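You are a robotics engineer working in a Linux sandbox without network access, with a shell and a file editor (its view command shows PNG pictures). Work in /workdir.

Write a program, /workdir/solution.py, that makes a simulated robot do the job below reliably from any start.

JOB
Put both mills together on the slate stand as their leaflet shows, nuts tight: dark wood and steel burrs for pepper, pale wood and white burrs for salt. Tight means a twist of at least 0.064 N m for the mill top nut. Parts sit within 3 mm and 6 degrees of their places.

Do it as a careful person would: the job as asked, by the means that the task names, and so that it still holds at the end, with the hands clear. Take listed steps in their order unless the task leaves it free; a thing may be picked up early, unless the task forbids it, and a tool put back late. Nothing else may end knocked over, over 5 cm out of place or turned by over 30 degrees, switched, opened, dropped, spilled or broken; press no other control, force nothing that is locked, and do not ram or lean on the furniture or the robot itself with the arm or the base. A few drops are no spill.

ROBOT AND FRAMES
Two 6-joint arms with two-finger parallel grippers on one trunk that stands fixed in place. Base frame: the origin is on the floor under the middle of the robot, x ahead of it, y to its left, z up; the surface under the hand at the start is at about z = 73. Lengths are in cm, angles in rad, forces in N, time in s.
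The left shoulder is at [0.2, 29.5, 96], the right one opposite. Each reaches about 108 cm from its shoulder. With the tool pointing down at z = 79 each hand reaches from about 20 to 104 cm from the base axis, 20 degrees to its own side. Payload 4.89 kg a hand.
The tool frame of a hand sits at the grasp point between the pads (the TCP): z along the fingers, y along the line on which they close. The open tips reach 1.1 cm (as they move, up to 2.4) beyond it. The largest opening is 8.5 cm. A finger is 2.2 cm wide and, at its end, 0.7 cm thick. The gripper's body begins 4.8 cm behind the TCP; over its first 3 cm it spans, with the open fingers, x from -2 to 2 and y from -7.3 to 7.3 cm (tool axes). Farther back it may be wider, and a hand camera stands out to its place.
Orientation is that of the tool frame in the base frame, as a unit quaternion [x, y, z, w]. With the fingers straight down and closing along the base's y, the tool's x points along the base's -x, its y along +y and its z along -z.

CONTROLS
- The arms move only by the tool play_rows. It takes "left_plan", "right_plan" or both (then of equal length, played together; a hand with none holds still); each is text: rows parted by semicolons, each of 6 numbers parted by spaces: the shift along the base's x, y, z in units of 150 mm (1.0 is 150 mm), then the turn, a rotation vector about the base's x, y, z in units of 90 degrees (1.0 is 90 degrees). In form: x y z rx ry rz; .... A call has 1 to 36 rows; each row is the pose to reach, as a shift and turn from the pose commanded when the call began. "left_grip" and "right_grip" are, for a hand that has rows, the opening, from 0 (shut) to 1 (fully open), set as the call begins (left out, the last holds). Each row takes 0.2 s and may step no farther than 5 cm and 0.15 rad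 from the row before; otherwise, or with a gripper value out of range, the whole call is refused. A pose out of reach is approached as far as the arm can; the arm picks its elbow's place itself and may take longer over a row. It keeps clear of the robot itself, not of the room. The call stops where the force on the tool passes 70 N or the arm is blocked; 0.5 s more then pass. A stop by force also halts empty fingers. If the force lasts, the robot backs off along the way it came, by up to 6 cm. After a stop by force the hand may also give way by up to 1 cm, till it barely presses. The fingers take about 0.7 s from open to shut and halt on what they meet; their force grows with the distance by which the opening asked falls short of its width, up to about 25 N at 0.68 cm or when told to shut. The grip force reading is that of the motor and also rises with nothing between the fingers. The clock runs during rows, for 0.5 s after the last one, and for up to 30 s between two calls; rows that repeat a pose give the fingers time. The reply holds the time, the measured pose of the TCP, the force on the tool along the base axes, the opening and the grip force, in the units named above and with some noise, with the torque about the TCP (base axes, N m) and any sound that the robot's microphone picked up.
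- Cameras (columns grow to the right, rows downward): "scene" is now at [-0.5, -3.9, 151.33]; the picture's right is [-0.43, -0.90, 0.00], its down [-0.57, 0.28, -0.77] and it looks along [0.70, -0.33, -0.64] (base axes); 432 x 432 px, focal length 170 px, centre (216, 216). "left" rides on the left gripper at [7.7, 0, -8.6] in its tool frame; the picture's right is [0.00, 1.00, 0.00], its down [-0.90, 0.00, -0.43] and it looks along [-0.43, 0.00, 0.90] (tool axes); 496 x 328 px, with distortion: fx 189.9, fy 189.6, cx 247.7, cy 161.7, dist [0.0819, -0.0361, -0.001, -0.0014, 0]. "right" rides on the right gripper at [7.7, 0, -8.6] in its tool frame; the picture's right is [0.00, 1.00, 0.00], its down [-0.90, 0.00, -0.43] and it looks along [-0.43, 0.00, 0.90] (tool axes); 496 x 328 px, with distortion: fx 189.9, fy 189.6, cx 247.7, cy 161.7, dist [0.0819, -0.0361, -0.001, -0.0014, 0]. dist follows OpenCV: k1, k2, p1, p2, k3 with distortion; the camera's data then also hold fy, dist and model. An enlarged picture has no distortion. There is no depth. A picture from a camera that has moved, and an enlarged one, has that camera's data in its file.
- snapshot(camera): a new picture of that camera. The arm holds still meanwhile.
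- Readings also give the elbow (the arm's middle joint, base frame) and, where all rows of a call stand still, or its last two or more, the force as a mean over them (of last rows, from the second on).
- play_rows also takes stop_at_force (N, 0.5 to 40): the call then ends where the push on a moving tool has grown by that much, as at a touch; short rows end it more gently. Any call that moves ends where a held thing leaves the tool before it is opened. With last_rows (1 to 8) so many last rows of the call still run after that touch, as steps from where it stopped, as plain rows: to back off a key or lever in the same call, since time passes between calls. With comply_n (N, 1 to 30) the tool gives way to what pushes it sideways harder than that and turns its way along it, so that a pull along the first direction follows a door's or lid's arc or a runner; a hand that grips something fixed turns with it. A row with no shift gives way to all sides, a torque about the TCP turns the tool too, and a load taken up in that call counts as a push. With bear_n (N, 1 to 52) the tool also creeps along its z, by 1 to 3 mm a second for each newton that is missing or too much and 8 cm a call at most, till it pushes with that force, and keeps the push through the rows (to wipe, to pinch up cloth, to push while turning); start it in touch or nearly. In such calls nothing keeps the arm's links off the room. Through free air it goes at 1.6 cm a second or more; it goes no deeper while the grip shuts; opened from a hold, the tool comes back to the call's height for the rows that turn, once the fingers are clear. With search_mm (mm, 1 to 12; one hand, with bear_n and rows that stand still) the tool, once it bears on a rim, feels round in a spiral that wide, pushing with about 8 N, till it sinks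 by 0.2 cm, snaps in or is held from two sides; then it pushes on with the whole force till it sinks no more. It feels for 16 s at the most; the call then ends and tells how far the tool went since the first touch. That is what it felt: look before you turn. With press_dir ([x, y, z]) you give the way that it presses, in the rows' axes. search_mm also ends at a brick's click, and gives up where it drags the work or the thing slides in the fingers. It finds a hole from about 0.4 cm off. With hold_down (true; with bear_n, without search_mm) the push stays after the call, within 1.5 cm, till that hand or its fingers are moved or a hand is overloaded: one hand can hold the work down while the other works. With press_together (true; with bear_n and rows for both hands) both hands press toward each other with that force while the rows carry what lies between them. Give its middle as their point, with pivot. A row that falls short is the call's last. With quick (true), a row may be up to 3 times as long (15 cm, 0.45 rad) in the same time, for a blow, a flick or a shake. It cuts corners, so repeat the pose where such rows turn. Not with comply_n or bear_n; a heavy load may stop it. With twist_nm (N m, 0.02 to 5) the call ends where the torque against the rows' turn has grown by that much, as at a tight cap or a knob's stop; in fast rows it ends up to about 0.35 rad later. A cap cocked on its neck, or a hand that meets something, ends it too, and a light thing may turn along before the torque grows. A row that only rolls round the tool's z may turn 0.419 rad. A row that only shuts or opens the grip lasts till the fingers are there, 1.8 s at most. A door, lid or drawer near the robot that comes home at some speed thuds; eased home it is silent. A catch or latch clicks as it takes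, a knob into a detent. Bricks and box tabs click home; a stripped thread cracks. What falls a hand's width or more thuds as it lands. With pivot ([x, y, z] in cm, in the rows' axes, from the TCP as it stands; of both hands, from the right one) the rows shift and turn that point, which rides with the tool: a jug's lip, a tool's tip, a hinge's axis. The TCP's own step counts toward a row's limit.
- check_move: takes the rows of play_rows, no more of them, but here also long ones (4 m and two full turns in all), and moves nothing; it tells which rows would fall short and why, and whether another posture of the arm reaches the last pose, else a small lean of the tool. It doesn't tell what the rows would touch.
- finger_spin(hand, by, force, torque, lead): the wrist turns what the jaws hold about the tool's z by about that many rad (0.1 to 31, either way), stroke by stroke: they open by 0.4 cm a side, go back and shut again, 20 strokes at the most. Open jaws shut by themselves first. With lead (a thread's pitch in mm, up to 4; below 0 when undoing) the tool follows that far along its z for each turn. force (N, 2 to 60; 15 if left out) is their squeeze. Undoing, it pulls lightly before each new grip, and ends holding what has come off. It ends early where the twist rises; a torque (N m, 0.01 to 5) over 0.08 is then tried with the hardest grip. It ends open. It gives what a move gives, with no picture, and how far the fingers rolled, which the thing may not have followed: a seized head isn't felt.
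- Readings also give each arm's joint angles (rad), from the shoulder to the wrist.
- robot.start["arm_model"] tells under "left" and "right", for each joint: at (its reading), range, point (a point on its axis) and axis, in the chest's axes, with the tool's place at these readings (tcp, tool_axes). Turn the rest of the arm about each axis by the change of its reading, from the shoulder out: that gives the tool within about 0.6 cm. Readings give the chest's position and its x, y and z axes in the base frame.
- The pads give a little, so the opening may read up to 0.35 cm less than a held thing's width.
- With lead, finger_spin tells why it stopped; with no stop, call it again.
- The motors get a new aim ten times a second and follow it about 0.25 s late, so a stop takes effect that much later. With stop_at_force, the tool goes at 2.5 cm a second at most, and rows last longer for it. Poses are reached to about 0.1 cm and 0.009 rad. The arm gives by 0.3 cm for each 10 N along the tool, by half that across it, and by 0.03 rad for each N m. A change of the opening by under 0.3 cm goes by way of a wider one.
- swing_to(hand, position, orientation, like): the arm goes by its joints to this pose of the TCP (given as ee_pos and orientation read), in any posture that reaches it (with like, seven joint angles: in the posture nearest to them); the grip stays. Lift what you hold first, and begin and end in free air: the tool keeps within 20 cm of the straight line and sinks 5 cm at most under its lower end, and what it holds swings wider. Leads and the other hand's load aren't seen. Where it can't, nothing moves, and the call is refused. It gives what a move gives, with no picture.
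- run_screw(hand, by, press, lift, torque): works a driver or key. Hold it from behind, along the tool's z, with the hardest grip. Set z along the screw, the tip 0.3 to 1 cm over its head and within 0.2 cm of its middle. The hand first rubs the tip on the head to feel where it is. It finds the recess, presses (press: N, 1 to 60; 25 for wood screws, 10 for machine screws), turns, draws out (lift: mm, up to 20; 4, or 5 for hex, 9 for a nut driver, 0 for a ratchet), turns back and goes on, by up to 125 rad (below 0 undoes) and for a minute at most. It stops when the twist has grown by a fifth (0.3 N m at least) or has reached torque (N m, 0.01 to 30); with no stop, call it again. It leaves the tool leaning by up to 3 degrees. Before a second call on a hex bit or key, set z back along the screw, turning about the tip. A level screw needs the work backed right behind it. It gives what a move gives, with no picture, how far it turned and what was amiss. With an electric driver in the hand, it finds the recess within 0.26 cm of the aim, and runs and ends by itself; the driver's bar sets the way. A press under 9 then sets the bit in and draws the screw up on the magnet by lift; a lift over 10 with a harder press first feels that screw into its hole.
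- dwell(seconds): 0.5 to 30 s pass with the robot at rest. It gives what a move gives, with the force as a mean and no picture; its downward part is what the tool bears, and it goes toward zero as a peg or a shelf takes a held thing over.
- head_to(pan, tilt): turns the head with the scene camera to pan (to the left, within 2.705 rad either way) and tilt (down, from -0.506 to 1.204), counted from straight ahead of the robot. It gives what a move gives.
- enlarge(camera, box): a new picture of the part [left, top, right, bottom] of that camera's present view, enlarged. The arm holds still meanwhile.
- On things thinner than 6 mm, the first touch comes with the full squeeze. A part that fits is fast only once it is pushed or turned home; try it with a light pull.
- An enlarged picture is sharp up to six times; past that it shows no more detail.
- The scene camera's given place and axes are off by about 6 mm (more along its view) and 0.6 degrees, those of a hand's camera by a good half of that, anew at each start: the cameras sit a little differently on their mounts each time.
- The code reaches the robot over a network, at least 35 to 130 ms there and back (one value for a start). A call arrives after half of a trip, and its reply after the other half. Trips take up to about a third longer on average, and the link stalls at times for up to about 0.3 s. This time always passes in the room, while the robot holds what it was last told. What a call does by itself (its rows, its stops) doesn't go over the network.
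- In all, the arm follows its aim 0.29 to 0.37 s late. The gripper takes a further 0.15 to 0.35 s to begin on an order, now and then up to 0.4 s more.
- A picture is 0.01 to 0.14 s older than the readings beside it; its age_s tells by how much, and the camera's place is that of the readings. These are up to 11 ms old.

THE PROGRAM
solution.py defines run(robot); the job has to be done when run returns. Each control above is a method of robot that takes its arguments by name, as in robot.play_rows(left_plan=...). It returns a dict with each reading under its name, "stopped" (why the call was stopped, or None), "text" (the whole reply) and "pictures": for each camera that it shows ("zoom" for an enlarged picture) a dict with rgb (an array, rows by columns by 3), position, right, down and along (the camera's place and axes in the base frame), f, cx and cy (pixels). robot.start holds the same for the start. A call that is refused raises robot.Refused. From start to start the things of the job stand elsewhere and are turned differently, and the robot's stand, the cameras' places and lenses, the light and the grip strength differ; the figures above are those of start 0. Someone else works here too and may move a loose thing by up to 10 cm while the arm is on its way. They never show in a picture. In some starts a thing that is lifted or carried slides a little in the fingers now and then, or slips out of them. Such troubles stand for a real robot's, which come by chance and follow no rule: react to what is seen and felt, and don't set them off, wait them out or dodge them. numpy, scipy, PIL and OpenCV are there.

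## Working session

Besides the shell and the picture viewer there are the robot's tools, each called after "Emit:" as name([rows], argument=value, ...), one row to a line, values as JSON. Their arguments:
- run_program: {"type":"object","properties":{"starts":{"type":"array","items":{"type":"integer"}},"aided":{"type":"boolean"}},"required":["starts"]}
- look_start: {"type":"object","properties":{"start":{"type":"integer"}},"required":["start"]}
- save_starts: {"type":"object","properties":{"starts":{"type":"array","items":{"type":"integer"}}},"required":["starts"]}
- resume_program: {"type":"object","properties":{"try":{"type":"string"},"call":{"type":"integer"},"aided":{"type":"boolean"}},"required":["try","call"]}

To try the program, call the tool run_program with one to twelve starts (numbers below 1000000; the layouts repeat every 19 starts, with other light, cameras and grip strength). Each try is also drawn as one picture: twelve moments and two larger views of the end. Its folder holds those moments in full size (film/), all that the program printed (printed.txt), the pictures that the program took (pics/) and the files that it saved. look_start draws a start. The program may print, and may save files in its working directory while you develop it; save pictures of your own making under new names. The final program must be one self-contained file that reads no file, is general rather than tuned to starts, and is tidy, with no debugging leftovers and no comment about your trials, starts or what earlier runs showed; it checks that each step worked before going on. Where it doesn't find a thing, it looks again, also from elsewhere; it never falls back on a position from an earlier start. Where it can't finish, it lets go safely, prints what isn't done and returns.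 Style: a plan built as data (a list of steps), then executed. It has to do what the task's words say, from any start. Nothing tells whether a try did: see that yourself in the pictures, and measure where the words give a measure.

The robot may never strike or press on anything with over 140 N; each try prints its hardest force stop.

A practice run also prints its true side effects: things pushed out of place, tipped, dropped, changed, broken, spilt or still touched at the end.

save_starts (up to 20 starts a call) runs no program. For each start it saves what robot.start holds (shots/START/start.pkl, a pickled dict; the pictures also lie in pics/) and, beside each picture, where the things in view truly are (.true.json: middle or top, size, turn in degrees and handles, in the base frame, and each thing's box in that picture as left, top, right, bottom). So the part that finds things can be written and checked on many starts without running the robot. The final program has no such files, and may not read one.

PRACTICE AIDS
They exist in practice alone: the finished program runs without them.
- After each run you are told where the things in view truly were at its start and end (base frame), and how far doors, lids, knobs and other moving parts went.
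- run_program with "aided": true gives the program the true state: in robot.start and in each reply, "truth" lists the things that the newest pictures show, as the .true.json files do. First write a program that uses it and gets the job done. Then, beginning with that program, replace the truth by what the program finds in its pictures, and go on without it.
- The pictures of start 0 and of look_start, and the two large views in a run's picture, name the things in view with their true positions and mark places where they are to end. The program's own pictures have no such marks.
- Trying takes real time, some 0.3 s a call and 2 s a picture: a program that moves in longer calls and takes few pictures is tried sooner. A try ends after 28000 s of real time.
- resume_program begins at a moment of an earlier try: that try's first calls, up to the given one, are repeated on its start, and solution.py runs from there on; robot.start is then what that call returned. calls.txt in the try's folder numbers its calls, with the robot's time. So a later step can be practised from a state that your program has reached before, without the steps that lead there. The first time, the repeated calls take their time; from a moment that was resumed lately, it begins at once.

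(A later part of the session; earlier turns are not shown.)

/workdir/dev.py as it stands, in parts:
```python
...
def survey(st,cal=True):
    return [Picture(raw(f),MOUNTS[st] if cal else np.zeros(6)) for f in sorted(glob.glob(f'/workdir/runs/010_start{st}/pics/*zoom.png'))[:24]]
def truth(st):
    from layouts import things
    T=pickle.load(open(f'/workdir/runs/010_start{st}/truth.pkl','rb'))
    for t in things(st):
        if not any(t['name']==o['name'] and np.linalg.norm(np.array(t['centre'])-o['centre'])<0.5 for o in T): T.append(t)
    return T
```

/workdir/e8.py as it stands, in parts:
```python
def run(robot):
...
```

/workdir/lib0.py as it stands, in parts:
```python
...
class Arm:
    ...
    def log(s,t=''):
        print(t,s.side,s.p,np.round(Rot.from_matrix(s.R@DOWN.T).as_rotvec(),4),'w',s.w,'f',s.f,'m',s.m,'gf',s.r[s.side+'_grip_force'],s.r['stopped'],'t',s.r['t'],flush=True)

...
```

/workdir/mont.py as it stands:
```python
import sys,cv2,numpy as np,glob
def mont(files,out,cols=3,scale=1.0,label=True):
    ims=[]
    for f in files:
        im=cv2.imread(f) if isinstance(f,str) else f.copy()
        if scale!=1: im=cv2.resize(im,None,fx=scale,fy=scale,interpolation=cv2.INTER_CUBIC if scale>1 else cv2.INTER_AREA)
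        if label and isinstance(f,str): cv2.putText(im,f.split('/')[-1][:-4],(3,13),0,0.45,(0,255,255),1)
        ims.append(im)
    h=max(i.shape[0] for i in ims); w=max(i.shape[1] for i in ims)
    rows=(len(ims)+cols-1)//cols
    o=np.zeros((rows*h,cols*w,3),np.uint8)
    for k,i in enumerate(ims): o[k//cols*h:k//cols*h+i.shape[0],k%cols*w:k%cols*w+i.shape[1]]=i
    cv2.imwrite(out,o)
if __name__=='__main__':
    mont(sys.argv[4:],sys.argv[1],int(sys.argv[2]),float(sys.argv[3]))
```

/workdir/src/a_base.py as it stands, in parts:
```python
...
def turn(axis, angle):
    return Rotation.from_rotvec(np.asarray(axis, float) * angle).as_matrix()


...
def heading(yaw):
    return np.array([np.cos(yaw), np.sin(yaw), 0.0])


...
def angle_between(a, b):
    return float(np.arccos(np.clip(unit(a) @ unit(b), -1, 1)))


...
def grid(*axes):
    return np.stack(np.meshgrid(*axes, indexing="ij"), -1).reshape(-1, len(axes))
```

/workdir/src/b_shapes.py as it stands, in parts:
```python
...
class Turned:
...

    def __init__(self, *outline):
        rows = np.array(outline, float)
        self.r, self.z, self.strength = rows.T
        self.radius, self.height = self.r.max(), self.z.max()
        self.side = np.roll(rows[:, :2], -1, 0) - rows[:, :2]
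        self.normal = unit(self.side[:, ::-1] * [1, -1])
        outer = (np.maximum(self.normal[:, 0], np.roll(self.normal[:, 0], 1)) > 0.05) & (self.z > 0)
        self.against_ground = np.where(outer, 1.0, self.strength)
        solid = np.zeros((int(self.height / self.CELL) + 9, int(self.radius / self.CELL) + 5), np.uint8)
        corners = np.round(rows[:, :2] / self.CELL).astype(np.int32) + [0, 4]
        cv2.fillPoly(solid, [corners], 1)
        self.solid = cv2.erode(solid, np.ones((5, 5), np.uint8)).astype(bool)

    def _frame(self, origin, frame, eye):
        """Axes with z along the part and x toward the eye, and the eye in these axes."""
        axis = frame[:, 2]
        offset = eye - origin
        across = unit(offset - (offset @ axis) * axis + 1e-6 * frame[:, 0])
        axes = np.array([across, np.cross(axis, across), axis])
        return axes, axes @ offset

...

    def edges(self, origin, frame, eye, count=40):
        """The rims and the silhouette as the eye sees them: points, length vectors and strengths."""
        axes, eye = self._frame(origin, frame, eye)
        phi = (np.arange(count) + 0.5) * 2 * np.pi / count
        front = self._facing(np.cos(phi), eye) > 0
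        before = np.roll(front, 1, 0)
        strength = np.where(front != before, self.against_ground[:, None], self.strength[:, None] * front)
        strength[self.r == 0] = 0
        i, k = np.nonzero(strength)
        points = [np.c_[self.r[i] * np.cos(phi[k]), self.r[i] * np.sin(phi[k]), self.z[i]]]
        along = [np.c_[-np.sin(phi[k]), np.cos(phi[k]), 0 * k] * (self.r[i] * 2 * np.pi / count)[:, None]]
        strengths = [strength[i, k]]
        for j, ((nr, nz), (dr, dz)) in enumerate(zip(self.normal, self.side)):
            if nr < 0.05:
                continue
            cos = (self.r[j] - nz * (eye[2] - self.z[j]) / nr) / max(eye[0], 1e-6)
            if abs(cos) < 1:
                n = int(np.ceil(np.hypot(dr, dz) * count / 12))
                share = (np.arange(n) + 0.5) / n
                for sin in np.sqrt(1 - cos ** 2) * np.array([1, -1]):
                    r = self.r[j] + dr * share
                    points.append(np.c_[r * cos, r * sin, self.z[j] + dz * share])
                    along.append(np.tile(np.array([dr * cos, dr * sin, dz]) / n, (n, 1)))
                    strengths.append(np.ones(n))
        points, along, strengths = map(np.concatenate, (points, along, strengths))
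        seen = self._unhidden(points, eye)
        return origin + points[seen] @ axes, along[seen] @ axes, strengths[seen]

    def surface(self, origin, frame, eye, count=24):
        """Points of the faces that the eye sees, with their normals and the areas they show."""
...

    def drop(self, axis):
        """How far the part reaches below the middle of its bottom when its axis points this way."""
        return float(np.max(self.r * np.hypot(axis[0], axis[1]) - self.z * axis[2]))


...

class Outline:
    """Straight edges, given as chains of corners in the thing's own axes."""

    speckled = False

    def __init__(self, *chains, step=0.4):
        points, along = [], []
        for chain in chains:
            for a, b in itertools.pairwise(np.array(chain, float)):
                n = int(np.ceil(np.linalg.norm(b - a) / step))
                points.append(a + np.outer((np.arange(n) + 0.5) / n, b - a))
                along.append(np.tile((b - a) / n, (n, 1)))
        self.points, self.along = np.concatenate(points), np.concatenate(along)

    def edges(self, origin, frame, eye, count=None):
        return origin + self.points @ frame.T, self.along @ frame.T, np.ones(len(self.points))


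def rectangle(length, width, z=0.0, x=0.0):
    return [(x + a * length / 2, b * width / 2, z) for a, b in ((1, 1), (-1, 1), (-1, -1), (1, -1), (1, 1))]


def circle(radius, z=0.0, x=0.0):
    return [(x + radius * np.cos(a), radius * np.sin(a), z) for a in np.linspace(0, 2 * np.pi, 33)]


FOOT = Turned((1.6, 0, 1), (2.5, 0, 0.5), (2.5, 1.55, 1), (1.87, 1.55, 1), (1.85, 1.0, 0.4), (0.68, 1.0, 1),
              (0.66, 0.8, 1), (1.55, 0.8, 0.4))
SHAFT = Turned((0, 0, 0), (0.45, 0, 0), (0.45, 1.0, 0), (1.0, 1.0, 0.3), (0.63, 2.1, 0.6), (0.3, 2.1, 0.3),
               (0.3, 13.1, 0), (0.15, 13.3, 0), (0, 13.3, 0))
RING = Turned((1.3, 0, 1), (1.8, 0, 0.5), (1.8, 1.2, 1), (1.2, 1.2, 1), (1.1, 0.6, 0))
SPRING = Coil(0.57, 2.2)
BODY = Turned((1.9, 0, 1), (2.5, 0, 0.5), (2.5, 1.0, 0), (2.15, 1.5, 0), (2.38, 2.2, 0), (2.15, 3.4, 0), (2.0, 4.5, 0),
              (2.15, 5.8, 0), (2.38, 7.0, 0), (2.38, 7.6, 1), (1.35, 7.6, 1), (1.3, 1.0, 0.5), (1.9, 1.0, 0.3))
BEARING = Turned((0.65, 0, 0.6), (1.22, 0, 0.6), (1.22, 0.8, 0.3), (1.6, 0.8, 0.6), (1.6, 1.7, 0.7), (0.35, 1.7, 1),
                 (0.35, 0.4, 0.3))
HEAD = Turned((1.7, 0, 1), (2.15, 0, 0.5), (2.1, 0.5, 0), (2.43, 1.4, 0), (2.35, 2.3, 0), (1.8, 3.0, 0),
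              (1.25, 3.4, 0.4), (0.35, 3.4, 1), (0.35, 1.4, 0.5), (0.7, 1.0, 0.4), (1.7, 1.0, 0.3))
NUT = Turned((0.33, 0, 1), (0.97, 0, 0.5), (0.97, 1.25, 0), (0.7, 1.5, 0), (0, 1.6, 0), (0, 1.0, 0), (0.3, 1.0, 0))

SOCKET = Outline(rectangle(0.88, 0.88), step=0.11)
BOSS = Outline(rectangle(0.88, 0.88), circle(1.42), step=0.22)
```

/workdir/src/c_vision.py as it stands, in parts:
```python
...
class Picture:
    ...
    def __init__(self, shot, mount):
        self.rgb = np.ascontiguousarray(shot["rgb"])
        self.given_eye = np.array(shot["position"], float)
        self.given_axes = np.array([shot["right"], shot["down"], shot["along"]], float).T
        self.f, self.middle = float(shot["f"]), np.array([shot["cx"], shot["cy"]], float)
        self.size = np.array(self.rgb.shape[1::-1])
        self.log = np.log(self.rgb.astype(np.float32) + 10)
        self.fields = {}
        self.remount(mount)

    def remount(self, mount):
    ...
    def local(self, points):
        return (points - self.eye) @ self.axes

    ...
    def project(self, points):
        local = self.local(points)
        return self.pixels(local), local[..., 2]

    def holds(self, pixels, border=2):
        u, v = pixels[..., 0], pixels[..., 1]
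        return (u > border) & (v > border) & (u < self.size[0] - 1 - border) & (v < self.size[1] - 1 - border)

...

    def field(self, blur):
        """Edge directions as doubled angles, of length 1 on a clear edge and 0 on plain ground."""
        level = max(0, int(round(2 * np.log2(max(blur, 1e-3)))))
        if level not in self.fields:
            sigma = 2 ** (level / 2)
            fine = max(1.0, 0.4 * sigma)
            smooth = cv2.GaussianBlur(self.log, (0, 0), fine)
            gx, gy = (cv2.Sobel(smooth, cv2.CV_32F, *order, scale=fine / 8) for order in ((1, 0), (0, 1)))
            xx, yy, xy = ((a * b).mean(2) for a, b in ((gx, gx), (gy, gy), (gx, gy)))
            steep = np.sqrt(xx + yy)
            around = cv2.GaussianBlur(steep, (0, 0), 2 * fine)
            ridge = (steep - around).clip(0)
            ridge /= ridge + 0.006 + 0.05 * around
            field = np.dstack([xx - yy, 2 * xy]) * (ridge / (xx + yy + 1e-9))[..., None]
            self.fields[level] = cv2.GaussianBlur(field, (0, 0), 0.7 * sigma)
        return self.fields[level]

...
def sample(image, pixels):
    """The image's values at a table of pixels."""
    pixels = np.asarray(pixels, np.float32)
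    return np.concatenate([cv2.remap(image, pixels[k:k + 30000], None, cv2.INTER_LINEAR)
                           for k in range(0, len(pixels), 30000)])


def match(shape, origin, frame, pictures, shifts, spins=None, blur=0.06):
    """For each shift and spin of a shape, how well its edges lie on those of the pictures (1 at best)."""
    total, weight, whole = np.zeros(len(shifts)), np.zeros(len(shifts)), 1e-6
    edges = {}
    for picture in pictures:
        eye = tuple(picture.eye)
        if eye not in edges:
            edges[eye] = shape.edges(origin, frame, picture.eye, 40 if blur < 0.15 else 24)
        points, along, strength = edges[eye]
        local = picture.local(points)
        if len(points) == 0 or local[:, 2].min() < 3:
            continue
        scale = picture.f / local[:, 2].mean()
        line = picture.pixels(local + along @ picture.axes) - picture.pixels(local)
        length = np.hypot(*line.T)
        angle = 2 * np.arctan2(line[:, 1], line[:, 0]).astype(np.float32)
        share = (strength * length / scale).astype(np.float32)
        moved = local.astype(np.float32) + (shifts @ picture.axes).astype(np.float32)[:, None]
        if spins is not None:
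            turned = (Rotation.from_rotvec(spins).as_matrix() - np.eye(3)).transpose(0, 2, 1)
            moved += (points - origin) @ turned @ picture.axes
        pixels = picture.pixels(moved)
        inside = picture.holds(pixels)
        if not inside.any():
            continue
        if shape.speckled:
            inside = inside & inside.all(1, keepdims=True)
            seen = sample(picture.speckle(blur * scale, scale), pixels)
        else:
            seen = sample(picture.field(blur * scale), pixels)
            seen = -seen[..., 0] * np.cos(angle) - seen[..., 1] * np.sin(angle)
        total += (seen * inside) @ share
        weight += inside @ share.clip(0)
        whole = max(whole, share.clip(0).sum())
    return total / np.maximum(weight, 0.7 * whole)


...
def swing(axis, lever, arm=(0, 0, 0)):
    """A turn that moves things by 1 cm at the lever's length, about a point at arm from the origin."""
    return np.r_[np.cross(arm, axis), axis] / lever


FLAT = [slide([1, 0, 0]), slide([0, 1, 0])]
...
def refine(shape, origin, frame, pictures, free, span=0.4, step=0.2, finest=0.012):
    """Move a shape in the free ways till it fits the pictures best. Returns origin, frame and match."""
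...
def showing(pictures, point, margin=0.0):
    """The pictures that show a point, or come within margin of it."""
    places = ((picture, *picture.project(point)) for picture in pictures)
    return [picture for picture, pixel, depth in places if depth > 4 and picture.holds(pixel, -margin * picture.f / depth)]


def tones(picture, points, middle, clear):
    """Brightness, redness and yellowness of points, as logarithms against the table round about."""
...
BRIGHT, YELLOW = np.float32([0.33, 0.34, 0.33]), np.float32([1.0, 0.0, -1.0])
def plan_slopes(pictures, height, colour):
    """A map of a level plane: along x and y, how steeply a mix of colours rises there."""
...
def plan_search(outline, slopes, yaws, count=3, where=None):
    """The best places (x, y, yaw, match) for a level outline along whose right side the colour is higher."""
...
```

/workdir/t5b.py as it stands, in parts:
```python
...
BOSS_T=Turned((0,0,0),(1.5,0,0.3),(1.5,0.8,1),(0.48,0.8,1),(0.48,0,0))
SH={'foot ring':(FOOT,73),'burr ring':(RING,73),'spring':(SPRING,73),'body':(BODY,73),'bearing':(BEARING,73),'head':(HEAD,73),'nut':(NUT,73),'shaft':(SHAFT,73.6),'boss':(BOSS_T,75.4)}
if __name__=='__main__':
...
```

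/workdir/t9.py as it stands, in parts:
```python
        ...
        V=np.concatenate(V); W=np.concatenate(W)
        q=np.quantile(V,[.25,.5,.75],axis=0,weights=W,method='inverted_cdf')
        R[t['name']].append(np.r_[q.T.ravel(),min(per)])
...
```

```bash
cd /workdir && python - <<'EOF'
s=open('src/b_shapes.py').read()
s=s.replace('''    def __init__(self, *outline):
        rows = np.array(outline, float)
''','''    def __init__(self, *outline, barrels=None):
        rows = np.array(outline, float)
''')
s=s.replace('''        self.side = np.roll''','''        self.barrels = barrels or [(self.radius, 0, self.height)]
        self.side = np.roll''')
s=s.replace('''    def drop(self, axis):''','''    def distance(self, points):
        """From points in the part's own axes to the barrels (radius, bottom, top) that enclose it."""
        out, gaps = np.hypot(points[..., 0], points[..., 1]), []
        for radius, low, high in self.barrels:
            a, b = out - radius, np.abs(points[..., 2] - (low + high) / 2) - (high - low) / 2
            gaps.append(np.hypot(a.clip(0), b.clip(0)) + np.maximum(a, b).clip(None, 0))
        return np.min(gaps, 0)

    def hull(self, shrink=0.0):
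        """Points all over these barrels."""
        points = []
        for radius, low, high in self.barrels:
            angles = np.linspace(0, 2 * np.pi, int(4 + 4 * radius), endpoint=False)
            for z in np.linspace(low + shrink, high - shrink, int(2 + (high - low) / 1.5)):
                points += [max(radius - shrink, 0) * heading(a) + z * UP for a in angles]
        return np.array(points)

    def drop(self, axis):''')
a=s.index("class Outline:"); b=s.index("def rectangle")
s=s[:a]+'''class Outline:
    """Straight edges, as chains of corners in the thing's own axes, and the blocks (lists of planes) it fills."""

    speckled = False

    def __init__(self, *chains, blocks=(), step=0.4):
        points, along = [], []
        for chain in chains:
            for a, b in itertools.pairwise(np.array(chain, float)):
                n = int(np.ceil(np.linalg.norm(b - a) / step))
                points.append(a + np.outer((np.arange(n) + 0.5) / n, b - a))
                along.append(np.tile((b - a) / n, (n, 1)))
        self.points, self.along = np.concatenate(points), np.concatenate(along)
        self.blocks = [np.array(planes, float) for planes in blocks]
        self.radius, self.height = np.hypot(*self.points[:, :2].T).max(), self.points[:, 2].max()

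    def edges(self, origin, frame, eye, count=None):
        return origin + self.points @ frame.T, self.along @ frame.T, np.ones(len(self.points))

    def distance(self, points):
        return np.min([(points @ planes[:, :3].T - planes[:, 3]).max(-1) for planes in self.blocks], 0)


def box(length, width, height, x=0.0):
    return [(1, 0, 0, x + length / 2), (-1, 0, 0, length / 2 - x), (0, 1, 0, width / 2), (0, -1, 0, width / 2),
            (0, 0, 1, height)]


'''+s[b:]
s=s.replace("""              (0.3, 13.1, 0), (0.15, 13.3, 0), (0, 13.3, 0))""","""               (0.3, 13.1, 0), (0.15, 13.3, 0), (0, 13.3, 0), barrels=[(0.55, 0, 1), (1, 1, 2.1), (0.3, 2.1, 13.3)])""").replace("                (0.3, 13.1","               (0.3, 13.1")
a=s.index("SOCKET = ")
s=s[:a]+'''
BOSS_X, STAND_TOP, BOSS_TOP, HOLDER_TOP, HOLE_X = 4.6, 2.4, 3.2, 1.6, 3.5
SOCKET = Outline(rectangle(0.88, 0.88), step=0.11)
BOSS = Outline(rectangle(0.88, 0.88), circle(1.42), step=0.22)
STAND_PLAN = Outline(rectangle(18.4, 9.6))
STAND = Outline(rectangle(18.36, 9.56, STAND_TOP - 0.05),
                blocks=[box(18.4, 9.6, STAND_TOP), box(3, 3, BOSS_TOP, BOSS_X), box(3, 3, BOSS_TOP, -BOSS_X)])
HOLDER_PLAN = Outline(rectangle(15, 4))
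HOLDER = Outline(rectangle(15, 4, HOLDER_TOP), blocks=[box(15, 4, HOLDER_TOP), box(0.6, 0.6, 3, -HOLE_X)])
LEAFLET_PLAN = Outline([(0, -21, 0), (0, 21, 0)], [(0, 27, 0), (0, 21.3, 0)], [(0, -21.3, 0), (0, -27, 0)])
LEAFLET = Outline([(12, -21, 21.5), (0, -21, 0.58), (0, 21, 0.58), (12, 21, 21.5)], step=0.8,
                  blocks=[[(-0.867, 0, 0.498, 0.4), (-1, 0, 0, 0.1), (0, 1, 0, 21.1), (0, -1, 0, 21.1), (0, 0, 1, 27),
                           (1, 0, 0, 30)]])
WALL = Outline([(-25, 0, 0), (25, 0, 0)], blocks=[[(0, 1, 0, 0.7)]])

'''
open('src/b_shapes.py','w').write(s)
EOF
cat > src/d_scene.py <<'EOF'

# ---------------------------------------------------------------- things on the table

@dataclass(frozen=True, eq=False)
class Kind:
    """A kind of part. Heights on the part count from its bottom, the seat from the table."""

    name: str
    shape: Turned
    colour: tuple        # ranges of brightness, redness and yellowness against the table
    width: float         # across which it is gripped
    band: tuple          # the heights between which it has that width
    reach: float         # the fingers must stay above this height when it goes home
    seat: float          # where its bottom ends up
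    rests: tuple         # the leans in degrees, other than upright, at which it can lie
    fall: float = 0.3    # it may be let go this far above its seat, to slide home
    clear: float = 0.3   # a match above this is taken for the part


METAL = ((-0.7, 0.7), (-0.12, 0.08), (-0.18, 0.12))
STEEL = ((-1.4, -0.27), (-0.13, 0.15), (-0.18, 0.17))
WHITE = ((-0.2, 0.9), (-0.12, 0.08), (-0.15, 0.11))
BLACK = ((-2.5, -0.35), (-0.1, 0.07), (-0.14, 0.1))
BRASS = ((-1.1, 0.3), (0.1, 0.4), (0.48, 1.6))
DARK = ((-2.5, -0.55), (0.1, 0.8), (-0.05, 0.25))
PALE = ((-0.5, 0.4), (0.1, 0.3), (0.18, 0.43))

FOOT_RING = Kind("foot ring", FOOT, METAL, 5.0, (0.1, 1.5), 0.3, 2.4, (90, 180))
STEEL_SHAFT, WHITE_SHAFT = (Kind(name + " burr shaft", SHAFT, colour, 0.6, (7.6, 11.0), 7.0, 2.5, (93.3,), clear=0.2)
                            for name, colour in (("steel", STEEL), ("white", WHITE)))
STEEL_RING, WHITE_RING = (Kind(name + " burr ring", RING, colour, 3.6, (0.1, 1.15), 0.0, 3.5, (90, 180), fall=8.0)
                          for name, colour in (("steel", STEEL), ("white", WHITE)))
BURR_SPRING = Kind("spring", SPRING, METAL, 1.15, (0.7, 2.1), 0.3, 4.7, (90,), fall=7.0, clear=0.42)
DARK_BODY, PALE_BODY = (Kind(name + " body", BODY, colour, 4.77, (6.5, 7.5), 3.0, 4.0, (91, 180), clear=0.25)
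                        for name, colour in (("dark", DARK), ("pale", PALE)))
TOP_BEARING = Kind("top bearing", BEARING, BLACK, 3.2, (0.85, 1.65), 0.8, 10.8, (66, 90, 180))
DARK_HEAD, PALE_HEAD = (Kind(name + " head", HEAD, colour, 4.85, (1.3, 2.3), 0.5, 11.6, (79, 100, 128, 180), clear=0.27)
                        for name, colour in (("dark", DARK), ("pale", PALE)))
TOP_NUT = Kind("top nut", NUT, BRASS, 1.95, (0.1, 1.25), 0.35, 15.0, (90, 160, 180), fall=0.8, clear=0.27)

ROD_TIP = STEEL_SHAFT.seat + SHAFT.height
PLAIN = np.eye(3)


@dataclass(eq=False)
class Thing:
    shape: object
    origin: np.ndarray = None
    frame: np.ndarray = None
    kind: Kind = None
    sure: bool = False

    @property
    def axis(self):
        return self.frame[:, 2]

    @property
    def middle(self):
        return self.origin + self.axis * self.shape.height / 2

    @property
    def yaw(self):
        return float(np.arctan2(self.frame[1, 0], self.frame[0, 0]))

    def at(self, x=0.0, y=0.0, z=0.0):
        return self.origin + self.frame @ (x, y, z)

    def put(self, origin, frame):
        self.origin, self.frame, self.sure = origin, frame, True

    def distance(self, points):
        return self.shape.distance((points - self.origin) @ self.frame)


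def misfit(kind, origin, frame, pictures):
    """How far the colour of a part, if it were there, lies outside that of its kind."""
    values, areas = [], []
    for picture in pictures:
        points, _, area = kind.shape.surface(origin, frame, picture.eye)
        if kind.shape is SHAFT:
            area = area * (np.abs((points - origin) @ frame[:, 2] - 1.55) < 0.45)
        tone = tones(picture, points, origin, kind.shape.radius)
        seen = ~np.isnan(tone[:, 0]) & (area > 0)
        values.append(tone[seen])
        areas.append(area[seen])
    if not sum(map(len, areas)):
        return 0.0
    low, usual = np.quantile(np.concatenate(values), [0.25, 0.5], axis=0, weights=np.concatenate(areas),
                             method="inverted_cdf")
    tone, ranges = np.r_[low[0], usual[1:]], np.array(kind.colour)
    return float(np.maximum(ranges[:, 0] - tone, tone - ranges[:, 1]).clip(0) @ (1, 3, 2))


def merit(kind, origin, frame, score, pictures):
    """Above 1 where both the edges and the colour speak for the part."""
    return score / kind.clear * np.exp(-2.5 * misfit(kind, origin, frame, pictures))


def attitudes(kind, upright_only=False):
    """The ways in which a part can rest, as its axes."""
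    frames = [] if kind.shape is SHAFT else [PLAIN]
    for lean in () if upright_only else kind.rests:
        count = 1 if lean == 180 else int(12 + 4 * kind.shape.height)
        whole = np.pi if kind.shape is SPRING else 2 * np.pi
        frames += [turn(UP, yaw) @ turn((0, 1, 0), rad(lean)) for yaw in np.arange(0, whole, 2 * np.pi / count)]
    return frames


def resting(shape, frame, spot):
    """The origin of a part that rests with its middle over a spot."""
    axis = frame[:, 2]
    return np.r_[spot[:2] - axis[:2] * shape.height / 2, spot[2] + shape.drop(axis)]


def rest_ways(shape, frame):
    """How a resting part can move without leaving its support."""
    if abs(frame[2, 2]) > 0.99:
        return FLAT
    return FLAT + [swing(UP, max(shape.radius, shape.height / 2), frame[:, 2] * shape.height / 2)]


BLOCK = 4.8


def busy_spots(pictures, spots):
    """Those middles of blocks at which all the pictures that show the block show some edge."""
    around = np.c_[grid(*[np.linspace(-0.65 * BLOCK, 0.65 * BLOCK, 9)] * 2), np.ones(81)]
    points = spots[:, None] + around
    least = np.full(points.shape[:2], np.inf)
    for picture in pictures:
        pixels, depth = picture.project(points)
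        edges = cv2.dilate(cv2.GaussianBlur(np.linalg.norm(picture.field(1), axis=2), (0, 0), 5), np.ones((25, 25)))
        least = np.where(picture.holds(pixels) & (depth > 4), np.minimum(least, sample(edges, pixels)), least)
    return spots[np.where(np.isfinite(least), least, 0).max(1) > 0.12]


def scan(shape, frames, pictures, spots, step=0.3):
    """Coarse matches (score, origin, frame) of a resting shape in the blocks round the spots, best first."""
    line = np.arange(-BLOCK / 2 - step, BLOCK / 2 + 1.5 * step, step)
    shifts = np.c_[grid(line, line), np.zeros(len(line) ** 2)]
    found = []
    for spot in spots:
        near = showing(pictures, spot + UP * min(shape.radius, shape.height), BLOCK / 2 + shape.radius)
        for frame in frames:
            origin = resting(shape, frame, spot)
            scores = match(shape, origin, frame, near, shifts, None, 0.8 * step).reshape(len(line), -1)
            peaks = (scores >= cv2.dilate(scores, np.ones((5, 5)))) & (scores > 0.08)
            peaks[[0, -1]] = peaks[:, [0, -1]] = False
            found += [(scores.flat[k], origin + shifts[k], frame) for k in np.flatnonzero(peaks)]
    return sorted(found, key=lambda entry: -entry[0])


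class Bench:
    """What is known of the things on the table."""

    def __init__(self, kinds):
        self.walls = []
        self.leaflet, self.stand = Thing(LEAFLET), Thing(STAND)
        self.holders = [Thing(HOLDER) for kind in kinds if kind.shape is SHAFT]
        self.loose = [Thing(kind.shape, kind=kind) for kind in kinds]
        self.fitted = {}

    def boss(self, side, height=BOSS_TOP):
        return self.stand.at(side * BOSS_X, 0, height)

    def mill(self, side):
        """The parts that are already on one boss."""
        return [Thing(kind.shape, self.boss(side, kind.seat), self.stand.frame, kind, True)
                for kind in self.fitted.get(side, [])]

    def solids(self, but=()):
        things = [*self.walls, self.leaflet, self.stand, *self.holders, *self.loose]
        things += [part for side in self.fitted for part in self.mill(side)]
        return [thing for thing in things if thing.origin is not None and thing not in but]

    def taken(self, shape, origin, frame):
        """Whether a part in this place would be inside something that is known to be there."""
        points = origin + shape.hull(0.28) @ frame.T
        if shape is SHAFT:
            points = points[(points - origin) @ frame[:, 2] > 1.2]
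        return any(thing.distance(points).min() < (-0.35 if thing.shape is HOLDER else 0.0)
                   for thing in self.solids() if thing.sure)

    def find_room(self, pictures):
        """The walls and the leaflet."""
        slopes = plan_slopes(pictures, TABLE, BRIGHT)
        skews = rad(np.arange(-4, 4.1, 1))
        seeds = plan_search(LEAFLET_PLAN, slopes, rad(np.arange(-15, 15.1, 1)))
        fits = [refine(LEAFLET, np.array([x, y, TABLE]), turn(UP, yaw), pictures, FLAT + [swing(UP, 20)], 0.6, 0.3, 0.05)
                for x, y, yaw, _ in seeds]
        origin, frame, score = max(fits, key=lambda fit: fit[2])
        if score > 0.25:
            self.leaflet.put(origin, frame)
        self.walls = []
        for facing, where in ((0, PLAN[..., 1] < -45), (np.pi / 2, PLAN[..., 0] > max(90, origin[0] + 12))):
            x, y, yaw, score = plan_search(WALL, slopes, facing + skews, 1, where)[0]
            if score > 0.35:
                self.walls.append(Thing(WALL, np.array([x, y, TABLE]), turn(UP, yaw), sure=True))

    def find_stand(self, pictures):
        seeds = plan_search(STAND_PLAN, plan_slopes(pictures, TABLE + STAND_TOP, BRIGHT), rad(np.arange(0, 180, 3)), 8)
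        best = 0.25
        for x, y, yaw, _ in seeds:
            near = showing(pictures, np.array([x, y, TABLE]), 10)
            origin, frame, score = refine(STAND, np.array([x, y, TABLE]), turn(UP, yaw), near, FLAT + [swing(UP, 8)],
                                          (0.9, 0.9, 0.6), 0.3, 0.03)
            labels = [(self._label(origin, turned, near), turned) for turned in (frame, frame @ turn(UP, np.pi))]
            orange, frame = max(labels, key=lambda label: label[0])
            if score > best and orange > 0.12:
                best = score
                self.stand.put(origin, frame)

    @staticmethod
    def _label(origin, frame, pictures):
        """How much more orange the lettering is at the stand's -x end, where it reads PEPPER, than at the other."""
        words = np.c_[grid(np.linspace(-2.2, 2.2, 30), np.linspace(-4.2, -3.1, 8)), np.full(240, STAND_TOP)]
        gains = []
        for picture in pictures:
            ends = [tones(picture, origin + (words + (side * BOSS_X, 0, 0)) @ frame.T, origin, 10)[:, 1:].sum(1)
                    for side in (-1, 1)]
            gains.append([np.nanquantile(end, 0.85) if np.isnan(end).mean() < 0.3 else np.nan for end in ends])
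        gains = np.array(gains).reshape(-1, 2)
        if np.isnan(gains).all(0).any():
            return 0.0
        return float(np.nanmedian(gains[:, 0]) - np.nanmedian(gains[:, 1]))

    def find_holders(self, pictures):
        slopes = -plan_slopes(pictures, TABLE + HOLDER_TOP, YELLOW)
        fits = []
        for x, y, yaw, _ in plan_search(HOLDER_PLAN, slopes, rad(np.arange(0, 180, 4)), 8):
            near = showing(pictures, np.array([x, y, TABLE]), 8)
            origin, frame, score = refine(HOLDER, np.array([x, y, TABLE]), turn(UP, yaw), near, FLAT + [swing(UP, 7)],
                                          (0.6, 0.9, 0.6), 0.3, 0.03)
            rods = [(refine(SHAFT, origin + turned @ (HOLE_X, 0, HOLDER_TOP - 1), PLAIN, near, FLAT, 0.2, 0.2, 0.06)[2],
                     turned) for turned in (frame, frame @ turn(UP, np.pi))]
            fits.append((score, origin, max(rods, key=lambda rod: rod[0])[1]))
        for score, origin, frame in sorted(fits, key=lambda fit: -fit[0]):
            missing = [holder for holder in self.holders if not holder.sure]
            apart = all(holder.distance(origin + UP) > 1.5 for holder in self.holders if holder.sure)
            if missing and apart and score > 0.3:
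                missing[0].put(origin, frame)

    def confirm(self, thing, pictures, span=0.45):
        """Fit a thing where it is thought to be. It is no longer sure if the pictures do not show it there."""
        near = showing(pictures, thing.middle, thing.shape.radius)
        if thing.kind:
            origin, frame, score = refine(thing.shape, thing.origin, thing.frame, near,
                                          rest_ways(thing.shape, thing.frame), span, 0.15)
            thing.sure = merit(thing.kind, origin, frame, score, near) > 0.9
        else:
            origin, frame, score = refine(thing.shape, thing.origin, thing.frame, near, FLAT + [swing(UP, 8)], span, 0.15)
            thing.sure = score > 0.22
        if thing.sure:
            thing.put(origin, frame)
        return thing.sure

    def find_parts(self, pictures):
        """Look for the parts whose place is not sure: upright on the table, then in any attitude and on other things."""
        spots = np.c_[grid(np.arange(20, 112, BLOCK), np.arange(-82, 36, BLOCK))]
        spots = np.c_[spots, np.full(len(spots), TABLE)]
        for thing in self.walls + [self.leaflet, self.stand]:
            if thing.sure:
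                spots = spots[thing.distance(spots + (0, 0, 0.1 - (thing is self.stand) * 3)) > -BLOCK / 2]
        spots = busy_spots(pictures, spots)
        for upright_only in (True, False):
            missing = [part for part in self.loose if not part.sure]
            offers = []
            for shape in {part.shape for part in missing}:
                kinds = {part.kind for part in missing if part.shape is shape}
                frames = attitudes(next(iter(kinds)), upright_only)
                seeds = self._sockets() if shape is SHAFT else []
                seeds += scan(shape, frames, pictures, spots if upright_only else self._open(spots))
                if not upright_only:
                    seeds += scan(shape, frames if shape.radius < 2 else frames[:1], pictures, self._tops())
                offers += self._offers(shape, kinds, sorted(seeds, key=lambda seed: -seed[0]), pictures)
            for worth, kind, origin, frame in sorted(offers, key=lambda offer: (offer[1].shape.speckled, -offer[0])):
                part = next((part for part in missing if part.kind is kind and not part.sure), None)
                if part and worth > (1.15 if upright_only else 1.0) and not self.taken(kind.shape, origin, frame):
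                    part.put(origin, frame)

    def _sockets(self):
        return [(1.0, holder.at(HOLE_X, 0, HOLDER_TOP - 1), holder.frame) for holder in self.holders if holder.sure]

    def _open(self, spots):
        """The spots whose blocks are not mostly filled by known things."""
        around = np.c_[grid(*[np.linspace(-BLOCK / 2, BLOCK / 2, 5)] * 2), np.full(25, 0.5)]
        gaps = np.min([thing.distance(spots[:, None] + around) for thing in self.solids() if thing.sure], 0)
        return spots[(gaps > 0.4).any(1)]

    def _tops(self):
        """Spots on top of the things that something may have come to rest on."""
        tops = [part.at(z=part.shape.height) for part in self.loose if part.sure and part.axis[2] > 0.99
                and 1.5 < part.shape.radius]
        tops += [holder.at(x, 0, HOLDER_TOP) for holder in self.holders if holder.sure for x in (-BLOCK, 0, BLOCK)]
        if self.stand.sure:
            tops += [self.stand.at(x * BLOCK, y * BLOCK, STAND_TOP) for x in (-1.5, -0.5, 0.5, 1.5) for y in (-0.5, 0.5)]
        return np.array(tops).reshape(-1, 3)

    def _offers(self, shape, kinds, seeds, pictures, count=12):
        offers, tried = [], []
        for _, origin, frame in seeds:
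            if len(tried) == count:
                break
            alike = (np.linalg.norm(origin - o) < 0.7 and angle_between(frame[:, 2], f[:, 2]) < 0.5 for o, f in tried)
            if any(alike) or self.taken(shape, origin, frame):
                continue
            tried.append((origin, frame))
            near = showing(pictures, origin + frame[:, 2] * shape.height / 2, shape.radius)
            origin, frame, score = refine(shape, origin, frame, near, rest_ways(shape, frame), 0.3, 0.15, 0.03)
            offers += [(merit(kind, origin, frame, score, near), kind, origin, frame) for kind in kinds]
        return offers

EOF
cat > t12.py <<'EOF'
from dev import *
KINDS=[FOOT_RING]*2+[STEEL_SHAFT,WHITE_SHAFT,STEEL_RING,WHITE_RING]+[BURR_SPRING]*2+[DARK_BODY,PALE_BODY]+[TOP_BEARING]*2+[DARK_HEAD,PALE_HEAD]+[TOP_NUT]*2
NAME={'steel burr shaft':STEEL_SHAFT,'ceramic burr shaft':WHITE_SHAFT,'steel burr ring':STEEL_RING,'ceramic burr ring':WHITE_RING,'foot ring':FOOT_RING,'burr spring':BURR_SPRING,'pepper mill body':DARK_BODY,'salt mill body':PALE_BODY,'top bearing':TOP_BEARING,'pepper mill head':DARK_HEAD,'salt mill head':PALE_HEAD,'mill top nut':TOP_NUT}
if __name__=='__main__':
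  for st in map(int,sys.argv[1:]):
    ps=survey(st); T=truth(st); B=Bench(KINDS); t=[time.time()]
    for f in (B.find_room,B.find_stand,B.find_holders,B.find_parts): f(ps); t.append(time.time())
    S=[t for t in T if 'stand' in t['name']][0]
    print(st,'t',np.diff(t).round(0),'walls',[w.origin[:2].round(1).tolist() for w in B.walls],'leaf',B.leaflet.sure,'stand',B.stand.sure and ((B.stand.origin-S['centre'])[:2].round(2),round(np.degrees(B.stand.yaw)-S['yaw'],1)),'hold',[h.sure and round(np.degrees(h.yaw)) for h in B.holders])
    out=[]
    for p in B.loose:
        if not p.sure: out.append('MISSING '+p.kind.name); continue
        c=[t for t in T if NAME.get(t['name']) is p.kind]
        d=min([np.linalg.norm(p.middle-t['centre']) for t in c]+[99])
        near=showing(ps,p.middle,p.shape.radius); m=merit(p.kind,p.origin,p.frame,match(p.shape,p.origin,p.frame,near,np.zeros((1,3)))[0],near)
        if d>0.25 or m<1.3 or p.axis[2]<.99: out.append(f'{p.kind.name} {p.middle.round(1)} d{d:.2f} m{m:.2f} z{p.axis[2]:.1f}')
    print('    ',len(T),out)
    pickle.dump([(x.origin,x.frame,x.sure) for x in [B.leaflet,B.stand,*B.holders,*B.loose]]+[[(w.origin,w.frame) for w in B.walls]],open(f'/tmp/bench{st}.pkl','wb'))
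EOF
export OMP_NUM_THREADS=1 OPENBLAS_NUM_THREADS=1; python t12.py 0 1 2 3 4 5 > /tmp/a.txt 2>&1 & python t12.py 6 7 8 9 10 11 > /tmp/b.txt 2>&1; wait; cat /tmp/a.txt /tmp/b.txt
```

```text
0 t [  3.   5.   3. 117.] walls [[62.1, -60.6]] leaf True stand (array([-0.05,  0.05]), np.float64(0.5)) hold [90, -85]
     16 ['spring [ 41.5 -48.4  75.1] d12.92 m1.22 z0.0', 'top nut [ 68.4 -49.8  73.8] d32.78 m2.07 z1.0']
1 t [  3.   7.   4. 112.] walls [[57.3, -60.9]] leaf True stand (array([-0.01,  0.02]), np.float64(0.3)) hold [90, -90]
     16 ['spring [ 47.3 -12.5  74.1] d0.18 m1.27 z1.0', 'spring [ 73.4 -30.3  74.1] d0.11 m1.12 z1.0', 'top nut [ 65.  -36.1  73.8] d34.42 m1.94 z1.0']
2 t [ 3.  5.  3. 36.] walls [[55.8, -65.7]] leaf True stand (array([-0.11, -0.04]), np.float64(-0.5)) hold [-90, 90]
     16 ['top nut [ 53.6 -30.4  73.8] d15.28 m1.90 z1.0']
3 t [ 4.  5.  3. 31.] walls [[74.1, -70.2]] leaf True stand (array([0.08, 0.09]), np.float64(-0.2)) hold [86, -90]
     17 []
4 t [ 3.  5.  2. 29.] walls [[59.7, -60.9]] leaf True stand (array([-0.09, -0.04]), np.float64(0.3)) hold [92, -90]
     17 []
5 t [ 4.  7.  5. 43.] walls [[57.0, -60.9], [99.6, -36.6]] leaf True stand (array([-0.01, -0.05]), np.float64(-0.3)) hold [92, -82]
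     17 ['spring [ 66.4 -31.   74.1] d0.05 m1.27 z1.0']
6 t [ 4.  5.  3. 40.] walls [[57.9, -60.6]] leaf True stand (array([0.03, 0.04]), np.float64(-0.0)) hold [90, -89]
     16 ['top nut [ 43.1 -27.3  73.8] d9.47 m2.02 z1.0']
7 t [ 4.  6.  4. 34.] walls [[56.4, -65.7], [99.9, 21.9]] leaf True stand (array([-0.19, -0.03]), np.float64(-0.5)) hold [-94, 90]
     16 ['spring [ 48.3 -24.4  74.1] d0.34 m1.30 z1.0', 'top nut [ 57.8 -38.9  73.8] d31.45 m1.82 z1.0']
8 t [ 3.  5.  3. 39.] walls [[55.2, -65.7]] leaf True stand (array([-0.04, -0.01]), np.float64(0.3)) hold [90, -86]
     16 ['spring [ 72.8 -36.5  74.1] d0.10 m1.27 z1.0', 'top nut [ 47.8 -60.8  73.8] d61.62 m2.21 z1.0']
9 t [ 3.  6.  4. 35.] walls [[64.5, -75.3]] leaf True stand False hold [-87, 91]
     16 ['top nut [ 60.3 -43.7  73.8] d42.60 m2.05 z1.0']
10 t [ 4.  6.  4. 38.] walls [[56.1, -65.7], [99.6, 15.6]] leaf True stand (array([ 0.03, -0.06]), np.float64(0.4)) hold [86, -92]
     16 ['top nut [ 59.9 -42.7  73.8] d36.04 m2.08 z1.0']
11 t [ 4.  7.  4. 40.] walls [[57.0, -65.7], [99.3, 15.0]] leaf True stand (array([-0.04, -0.  ]), np.float64(0.1)) hold [90, -90]
     16 ['spring [ 48.1 -55.5  74.1] d0.15 m1.26 z1.0', 'top bearing [ 57.6 -37.6  73.8] d0.14 m1.26 z1.0', 'top nut [ 65.4 -37.2  73.8] d38.22 m1.65 z1.0']
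```

```bash
cd /workdir && python - <<'EOF'
s=open('src/c_vision.py').read()
s=s.replace('''        self.fields = {}
''','''        self.fields = {}
        self.cover = None
''')
s=s.replace('''    def field(self, blur):''','''    def cover_up(self, things):
        """Mark what these things hide."""
        self.cover = np.zeros(self.rgb.shape[:2], np.uint8)
        for thing in things:
            pixels, depth = self.project(thing.origin + thing.shape.hull() @ thing.frame.T)
            if (depth > 8).any():
                corners = cv2.convexHull(pixels[depth > 8].astype(np.int32))
                cv2.fillConvexPoly(self.cover, corners, 1)
                rim = (2.0 if thing.shape is WALL else 0.6) * self.f / depth[depth > 8].mean()
                cv2.polylines(self.cover, [corners], True, 1, int(rim) + 1)

    def field(self, blur):''')
s=s.replace('''            inside = inside & inside.all(1, keepdims=True)
''','''            if picture.cover is not None:
                inside &= sample(picture.cover, pixels) == 0
            inside &= (inside.mean(1) > 0.6)[:, None]
''')
s=s.replace('''        total += (seen * inside) @ share
        weight += inside @ share.clip(0)
        whole = max(whole, share.clip(0).sum())
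    return total / np.maximum(weight, 0.7 * whole)
''','''        shares = np.c_[share, -share].clip(0)
        total += (seen * inside) @ shares
        weight += inside.astype(np.float32) @ shares
        whole = np.maximum(whole, shares.sum(0))
    return total / np.maximum(weight, 0.7 * whole) @ (1, -1)
''')
s=s.replace("total, weight, whole = np.zeros(len(shifts)), np.zeros(len(shifts)), 1e-6","total, weight, whole = np.zeros((len(shifts), 2)), np.zeros((len(shifts), 2)), 1e-6")
s=s.replace('''        moved = local.astype(np.float32) + (shifts @ picture.axes).astype(np.float32)[:, None]
        if spins is not None:
            turned = (Rotation.from_rotvec(spins).as_matrix() - np.eye(3)).transpose(0, 2, 1)
            moved += (points - origin) @ turned @ picture.axes
        pixels = picture.pixels(moved)
        inside = picture.holds(pixels)
''','''        moved = np.float32(local.T)[:, None] + np.float32(shifts @ picture.axes).T[..., None]
        if spins is not None:
            moved += (np.float32(picture.axes.T @ turns) @ np.float32(points - origin).T).transpose(1, 0, 2)
        zoom = picture.f / np.maximum(moved[2], 1)
        pixels = cv2.merge([moved[k] * zoom + float(picture.middle[k]) for k in (0, 1)])
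        inside = picture.holds(pixels)
''')
s=s.replace('''    edges = {}
''','''    turns = None if spins is None else Rotation.from_rotvec(spins).as_matrix() - np.eye(3)
    edges = {}
''')
s=s.replace('''        return (u > border) & (v > border) & (u < self.size[0] - 1 - border) & (v < self.size[1] - 1 - border)''',
'''        right, bottom = (float(n - 1 - border) for n in self.size)
        return (u > border) & (v > border) & (u < right) & (v < bottom)''')
s=s.replace('''    return np.concatenate([cv2.remap(image, pixels[k:k + 30000], None, cv2.INTER_LINEAR)
                           for k in range(0, len(pixels), 30000)])''','''    return cv2.remap(image, pixels, None, cv2.INTER_LINEAR)''').replace('''    pixels = np.asarray(pixels, np.float32)
    return cv2.remap(image, pixels,''','''    return cv2.remap(image, np.asarray(pixels, np.float32),''')
open('src/c_vision.py','w').write(s)

s=open('src/b_shapes.py').read()
s=s.replace('''    def distance(self, points):
        return np.min([(points @''','''    def hull(self):
        return np.r_[self.points, self.points * (1, 1, 0)]

    def distance(self, points):
        return np.min([(points @''')
s=s.replace("WALL = Outline([(-25, 0, 0), (25, 0, 0)], blocks=[[(0, 1, 0, 0.7)]])","WALL_PLAN = Outline([(-25, 0, 0), (25, 0, 0)])\nWALL = Outline([(-80, 0, 0), (80, 0, 0)], blocks=[[(0, 1, 0, 0.7)]], step=4)")
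open('src/b_shapes.py','w').write(s)

s=open('src/d_scene.py').read()
s=s.replace("plan_search(WALL, slopes","plan_search(WALL_PLAN, slopes")
a=s.index("def busy_spots"); b=s.index("def scan(")
s=s[:a]+'''def busy_spots(pictures, spots):
    """Those middles of blocks at which every picture that shows the block has edges of something unknown."""
    around = np.c_[grid(*[np.linspace(-0.65 * BLOCK, 0.65 * BLOCK, 9)] * 2), np.ones(81)]
    points = spots[:, None] + around
    least = np.full(points.shape[:2], np.inf)
    for picture in pictures:
        pixels, depth = picture.project(points)
        edges = np.linalg.norm(picture.field(1), axis=2) * (picture.cover == 0)
        edges = cv2.dilate(cv2.GaussianBlur(edges, (0, 0), 5), np.ones((21, 21)))
        shown = picture.holds(pixels) & (depth > 4) & (sample(picture.cover, pixels) == 0)
        least = np.where(shown, np.minimum(least, sample(edges, pixels)), least)
    return spots[np.where(np.isfinite(least), least, 0).max(1) > 0.13]


'''+s[b:]
a=s.index("    def find_parts"); b=s.index("    def _sockets")
s=s[:a]+'''    def find_parts(self, pictures):
        """Look for the parts whose place is not sure, in the likeliest attitudes and places first."""
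        table = grid(np.arange(20, 112, BLOCK), np.arange(-82, 36, BLOCK), [TABLE])
        for thing in self.walls + [self.leaflet]:
            if thing.sure:
                table = table[thing.distance(table + 3 * UP) > -1]
        passes = (("upright", False), ("any", False), ("any", True), ("on top", False), ("on top", True))
        for how, speckled in passes:
            missing = [part for part in self.loose if not part.sure and part.shape.speckled == speckled]
            if not missing:
                continue
            for picture in pictures:
                picture.cover_up([thing for thing in self.solids() if thing.sure and how != "on top"])
            spots = self._tops() if how == "on top" else busy_spots(pictures, table)
            offers = []
            for shape in dict.fromkeys(part.shape for part in missing):
                kinds = list(dict.fromkeys(part.kind for part in missing if part.shape is shape))
                seeds = self._sockets() if shape is SHAFT else []
                seeds += scan(shape, attitudes(kinds[0], how == "upright"), pictures, spots)
                offers += self._offers(shape, kinds, seeds, pictures)
            for worth, kind, origin, frame in sorted(offers, key=lambda offer: -offer[0]):
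                part = next((part for part in missing if part.kind is kind and not part.sure), None)
                if part and worth > (1.15 if how == "upright" else 1.0) and not self.taken(kind.shape, origin, frame):
                    part.put(origin, frame)
        for picture in pictures:
            picture.cover = None

'''+s[b:]
a=s.index("    def _open"); b=s.index("    def _tops")
s=s[:a]+s[b:]
open('src/d_scene.py','w').write(s)
EOF
cat > t13.py <<'EOF'
from t12 import *
import cProfile,pstats
ps=survey(9); B=Bench(KINDS)
for x,y,yaw,s in plan_search(STAND_PLAN, plan_slopes(ps, TABLE + STAND_TOP, BRIGHT), rad(np.arange(0, 180, 3)), 2):
    near=showing(ps,np.array([x,y,73]),10)
    o,F,s=refine(STAND, np.array([x, y, TABLE]), turn(UP, yaw), near, FLAT + [swing(UP, 8)],(0.9, 0.9, 0.6), 0.3, 0.03)
    print(o,s,[B._label(o,f,near) for f in (F,F@turn(UP,np.pi))])
ps=survey(0); B.find_room(ps); B.find_stand(ps); B.find_holders(ps)
cProfile.run('B.find_parts(ps)','/tmp/prof'); pstats.Stats('/tmp/prof').sort_stats('tottime').print_stats(8)
print([(p.middle,p.axis) for p in B.loose if p.kind is BURR_SPRING and p.sure])
EOF
python t13.py 2>&1 | grep -v '^$' | cut -c1-170
```

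```text
[ 52.5 -30.9  73. ] 0.5068038244133498 [0.0, 0.022906415164470673]
[ 77.138 -25.275  73.   ] 0.20497853962250728 [0.0038431044667959213, -0.0025404542684555054]
Mon Dec 21 17:41:49 2026    /tmp/prof
         10147523 function calls (10147072 primitive calls) in 59.907 seconds
   Ordered by: internal time
   List reduced from 294 to 8 due to restriction <8>
   ncalls  tottime  percall  cumtime  percall filename:lineno(function)
     2000   11.763    0.006   54.315    0.027 /workdir/src/c_vision.py:85(match)
    14092    7.188    0.001    7.188    0.001 {remap}
    20338    6.367    0.000   26.155    0.001 /workdir/src/b_shapes.py:44(edges)
    20789    5.059    0.000    7.860    0.000 /workdir/src/b_shapes.py:33(_unhidden)
    32662    2.631    0.000    2.819    0.000 /workdir/src/c_vision.py:32(holds)
   146566    2.307    0.000    2.307    0.000 {method 'reduce' of 'numpy.ufunc' objects}
[(array([ 51.838, -56.576,  73.57 ]), array([-0.341,  0.94 ,  0.   ])), (array([55.738, 13.244, 73.57 ]), array([-0.102,  0.995,  0.   ]))]
```

```bash
cd /workdir && python - <<'EOF'
s=open('src/b_shapes.py').read()
a=s.index('    def edges(self, origin, frame, eye, count=40):\n        """The rims'); b=s.index("        phi = (np.arange(count) + 0.5) * 2 * np.pi / count\n        front")
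s=s[:a]+'''    def edges(self, origin, frame, eye, count=40):
        """The rims and the silhouette as the eye sees them: points, length vectors and strengths."""
        axes, eye = self._frame(origin, frame, eye)
        view = round(np.arctan2(eye[0], eye[2]) * 50), round(np.log(np.linalg.norm(eye)) * 8), count
        if view not in self.views:
            self.views[view] = self._edges(np.exp(view[1] / 8) * turn((0, 1, 0), view[0] / 50)[:, 2], count)
        points, along, strengths = self.views[view]
        return origin + points @ axes, along @ axes, strengths

    def _edges(self, eye, count):
'''+s[b:]
s=s.replace("        return origin + points[seen] @ axes, along[seen] @ axes, strengths[seen]","        return points[seen], along[seen], strengths[seen]")
s=s.replace("        self.barrels = barrels or","        self.views = {}\n        self.barrels = barrels or")
s=s.replace("axes = np.array([across, np.cross(axis, across), axis])","axes = np.array([across, axis[[1, 2, 0]] * across[[2, 0, 1]] - axis[[2, 0, 1]] * across[[1, 2, 0]], axis])")
a=s.index("    def edges(self, origin, frame, eye, count=40):\n        outlines"); b=s.index("class Outline")
s=s[:a]+'''    def _edges(self, eye, count):
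        outlines = []
        for layer, grow, share in self.layers:
            points, along, _ = layer._edges(eye + grow * UP, count)
            strength = share * (2 * np.pi * self.radius + 2 * self.height) / np.linalg.norm(along, axis=1).sum()
            outlines.append((points - grow * UP, along, np.full(len(points), strength)))
        return tuple(map(np.concatenate, zip(*outlines)))


'''+s[b:]
open('src/b_shapes.py','w').write(s)
s=open('src/d_scene.py').read()
a=s.index("        gains = []"); b=s.index("    def find_holders")
s=s[:a]+'''        ends = []
        for side in (-1, 1):
            points = origin + (words + (side * BOSS_X, 0, 0)) @ frame.T
            warmth = np.concatenate([tones(picture, points, origin, 10)[:, 1:].sum(1) for picture in pictures] + [[]])
            ends.append(np.nanquantile(warmth, 0.85) if np.isfinite(warmth).sum() > 100 else np.nan)
        return float(np.nan_to_num(ends[0] - ends[1]))

'''+s[b:]
s=s.replace("            offers += [(merit(kind, origin, frame, score, near), kind, origin, frame) for kind in kinds]","            score *= 1.08 if frame[2, 2] > 0.99 else 1.0\n            offers += [(merit(kind, origin, frame, score, near), kind, origin, frame) for kind in kinds]")
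open('src/d_scene.py','w').write(s)
EOF
export OMP_NUM_THREADS=1 OPENBLAS_NUM_THREADS=1; python t12.py 0 1 2 3 4 5 > /tmp/a.txt 2>&1 & python t12.py 6 7 8 9 10 11 > /tmp/b.txt 2>&1; wait; cat /tmp/a.txt /tmp/b.txt | sed -E "s/, 'top nut[^']*'//; s/'top nut[^']*'//; s/walls.*leaf//" | paste - -
```

```text
0 t [ 3.  4.  2. 35.]  True stand (array([-0.05,  0.05]), np.float64(0.5)) hold [90, -85]	     16 ['spring [55.7 13.2 73.6] d0.09 m1.25 z0.0']
1 t [ 2.  5.  3. 28.]  True stand (array([-0.01,  0.02]), np.float64(0.3)) hold [90, -90]	     16 ['spring [ 73.9 -30.6  73.6] d0.75 m0.73 z0.0']
2 t [ 3.  6.  3. 32.]  True stand (array([-0.11, -0.04]), np.float64(-0.5)) hold [-90, 90]	     16 []
3 t [ 4.  6.  3. 43.]  True stand (array([0.08, 0.09]), np.float64(-0.2)) hold [86, -90]	     17 []
4 t [ 5.  7.  3. 30.]  True stand (array([-0.09, -0.04]), np.float64(0.3)) hold [92, -90]	     17 []
5 t [ 5.  8.  4. 45.]  True stand (array([-0.01, -0.05]), np.float64(-0.3)) hold [92, -82]	     17 []
6 t [ 3.  5.  2. 35.]  True stand (array([0.03, 0.04]), np.float64(-0.0)) hold [90, -89]	     16 ['spring [99.3 18.9 73.6] d65.64 m1.05 z0.0']
7 t [ 3.  5.  2. 32.]  True stand (array([-0.19, -0.03]), np.float64(-0.5)) hold [-94, 90]	     16 []
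8 t [ 3.  6.  4. 40.]  True stand (array([-0.04, -0.01]), np.float64(0.3)) hold [90, -86]	     16 ['spring [ 72.8 -36.5  74.1] d0.16 m1.26 z1.0']
9 t [ 4.  6.  3. 36.]  True stand (array([-0.1,  0.1]), np.float64(-0.3)) hold [-87, 91]	     16 []
10 t [ 4.  7.  4. 37.]  True stand (array([ 0.03, -0.06]), np.float64(0.4)) hold [86, -92]	     16 []
11 t [ 5.  8.  4. 42.]  True stand (array([-0.04, -0.  ]), np.float64(0.1)) hold [90, -90]	     16 ['top bearing [ 57.6 -37.6  73.8] d0.14 m1.26 z1.0']
```

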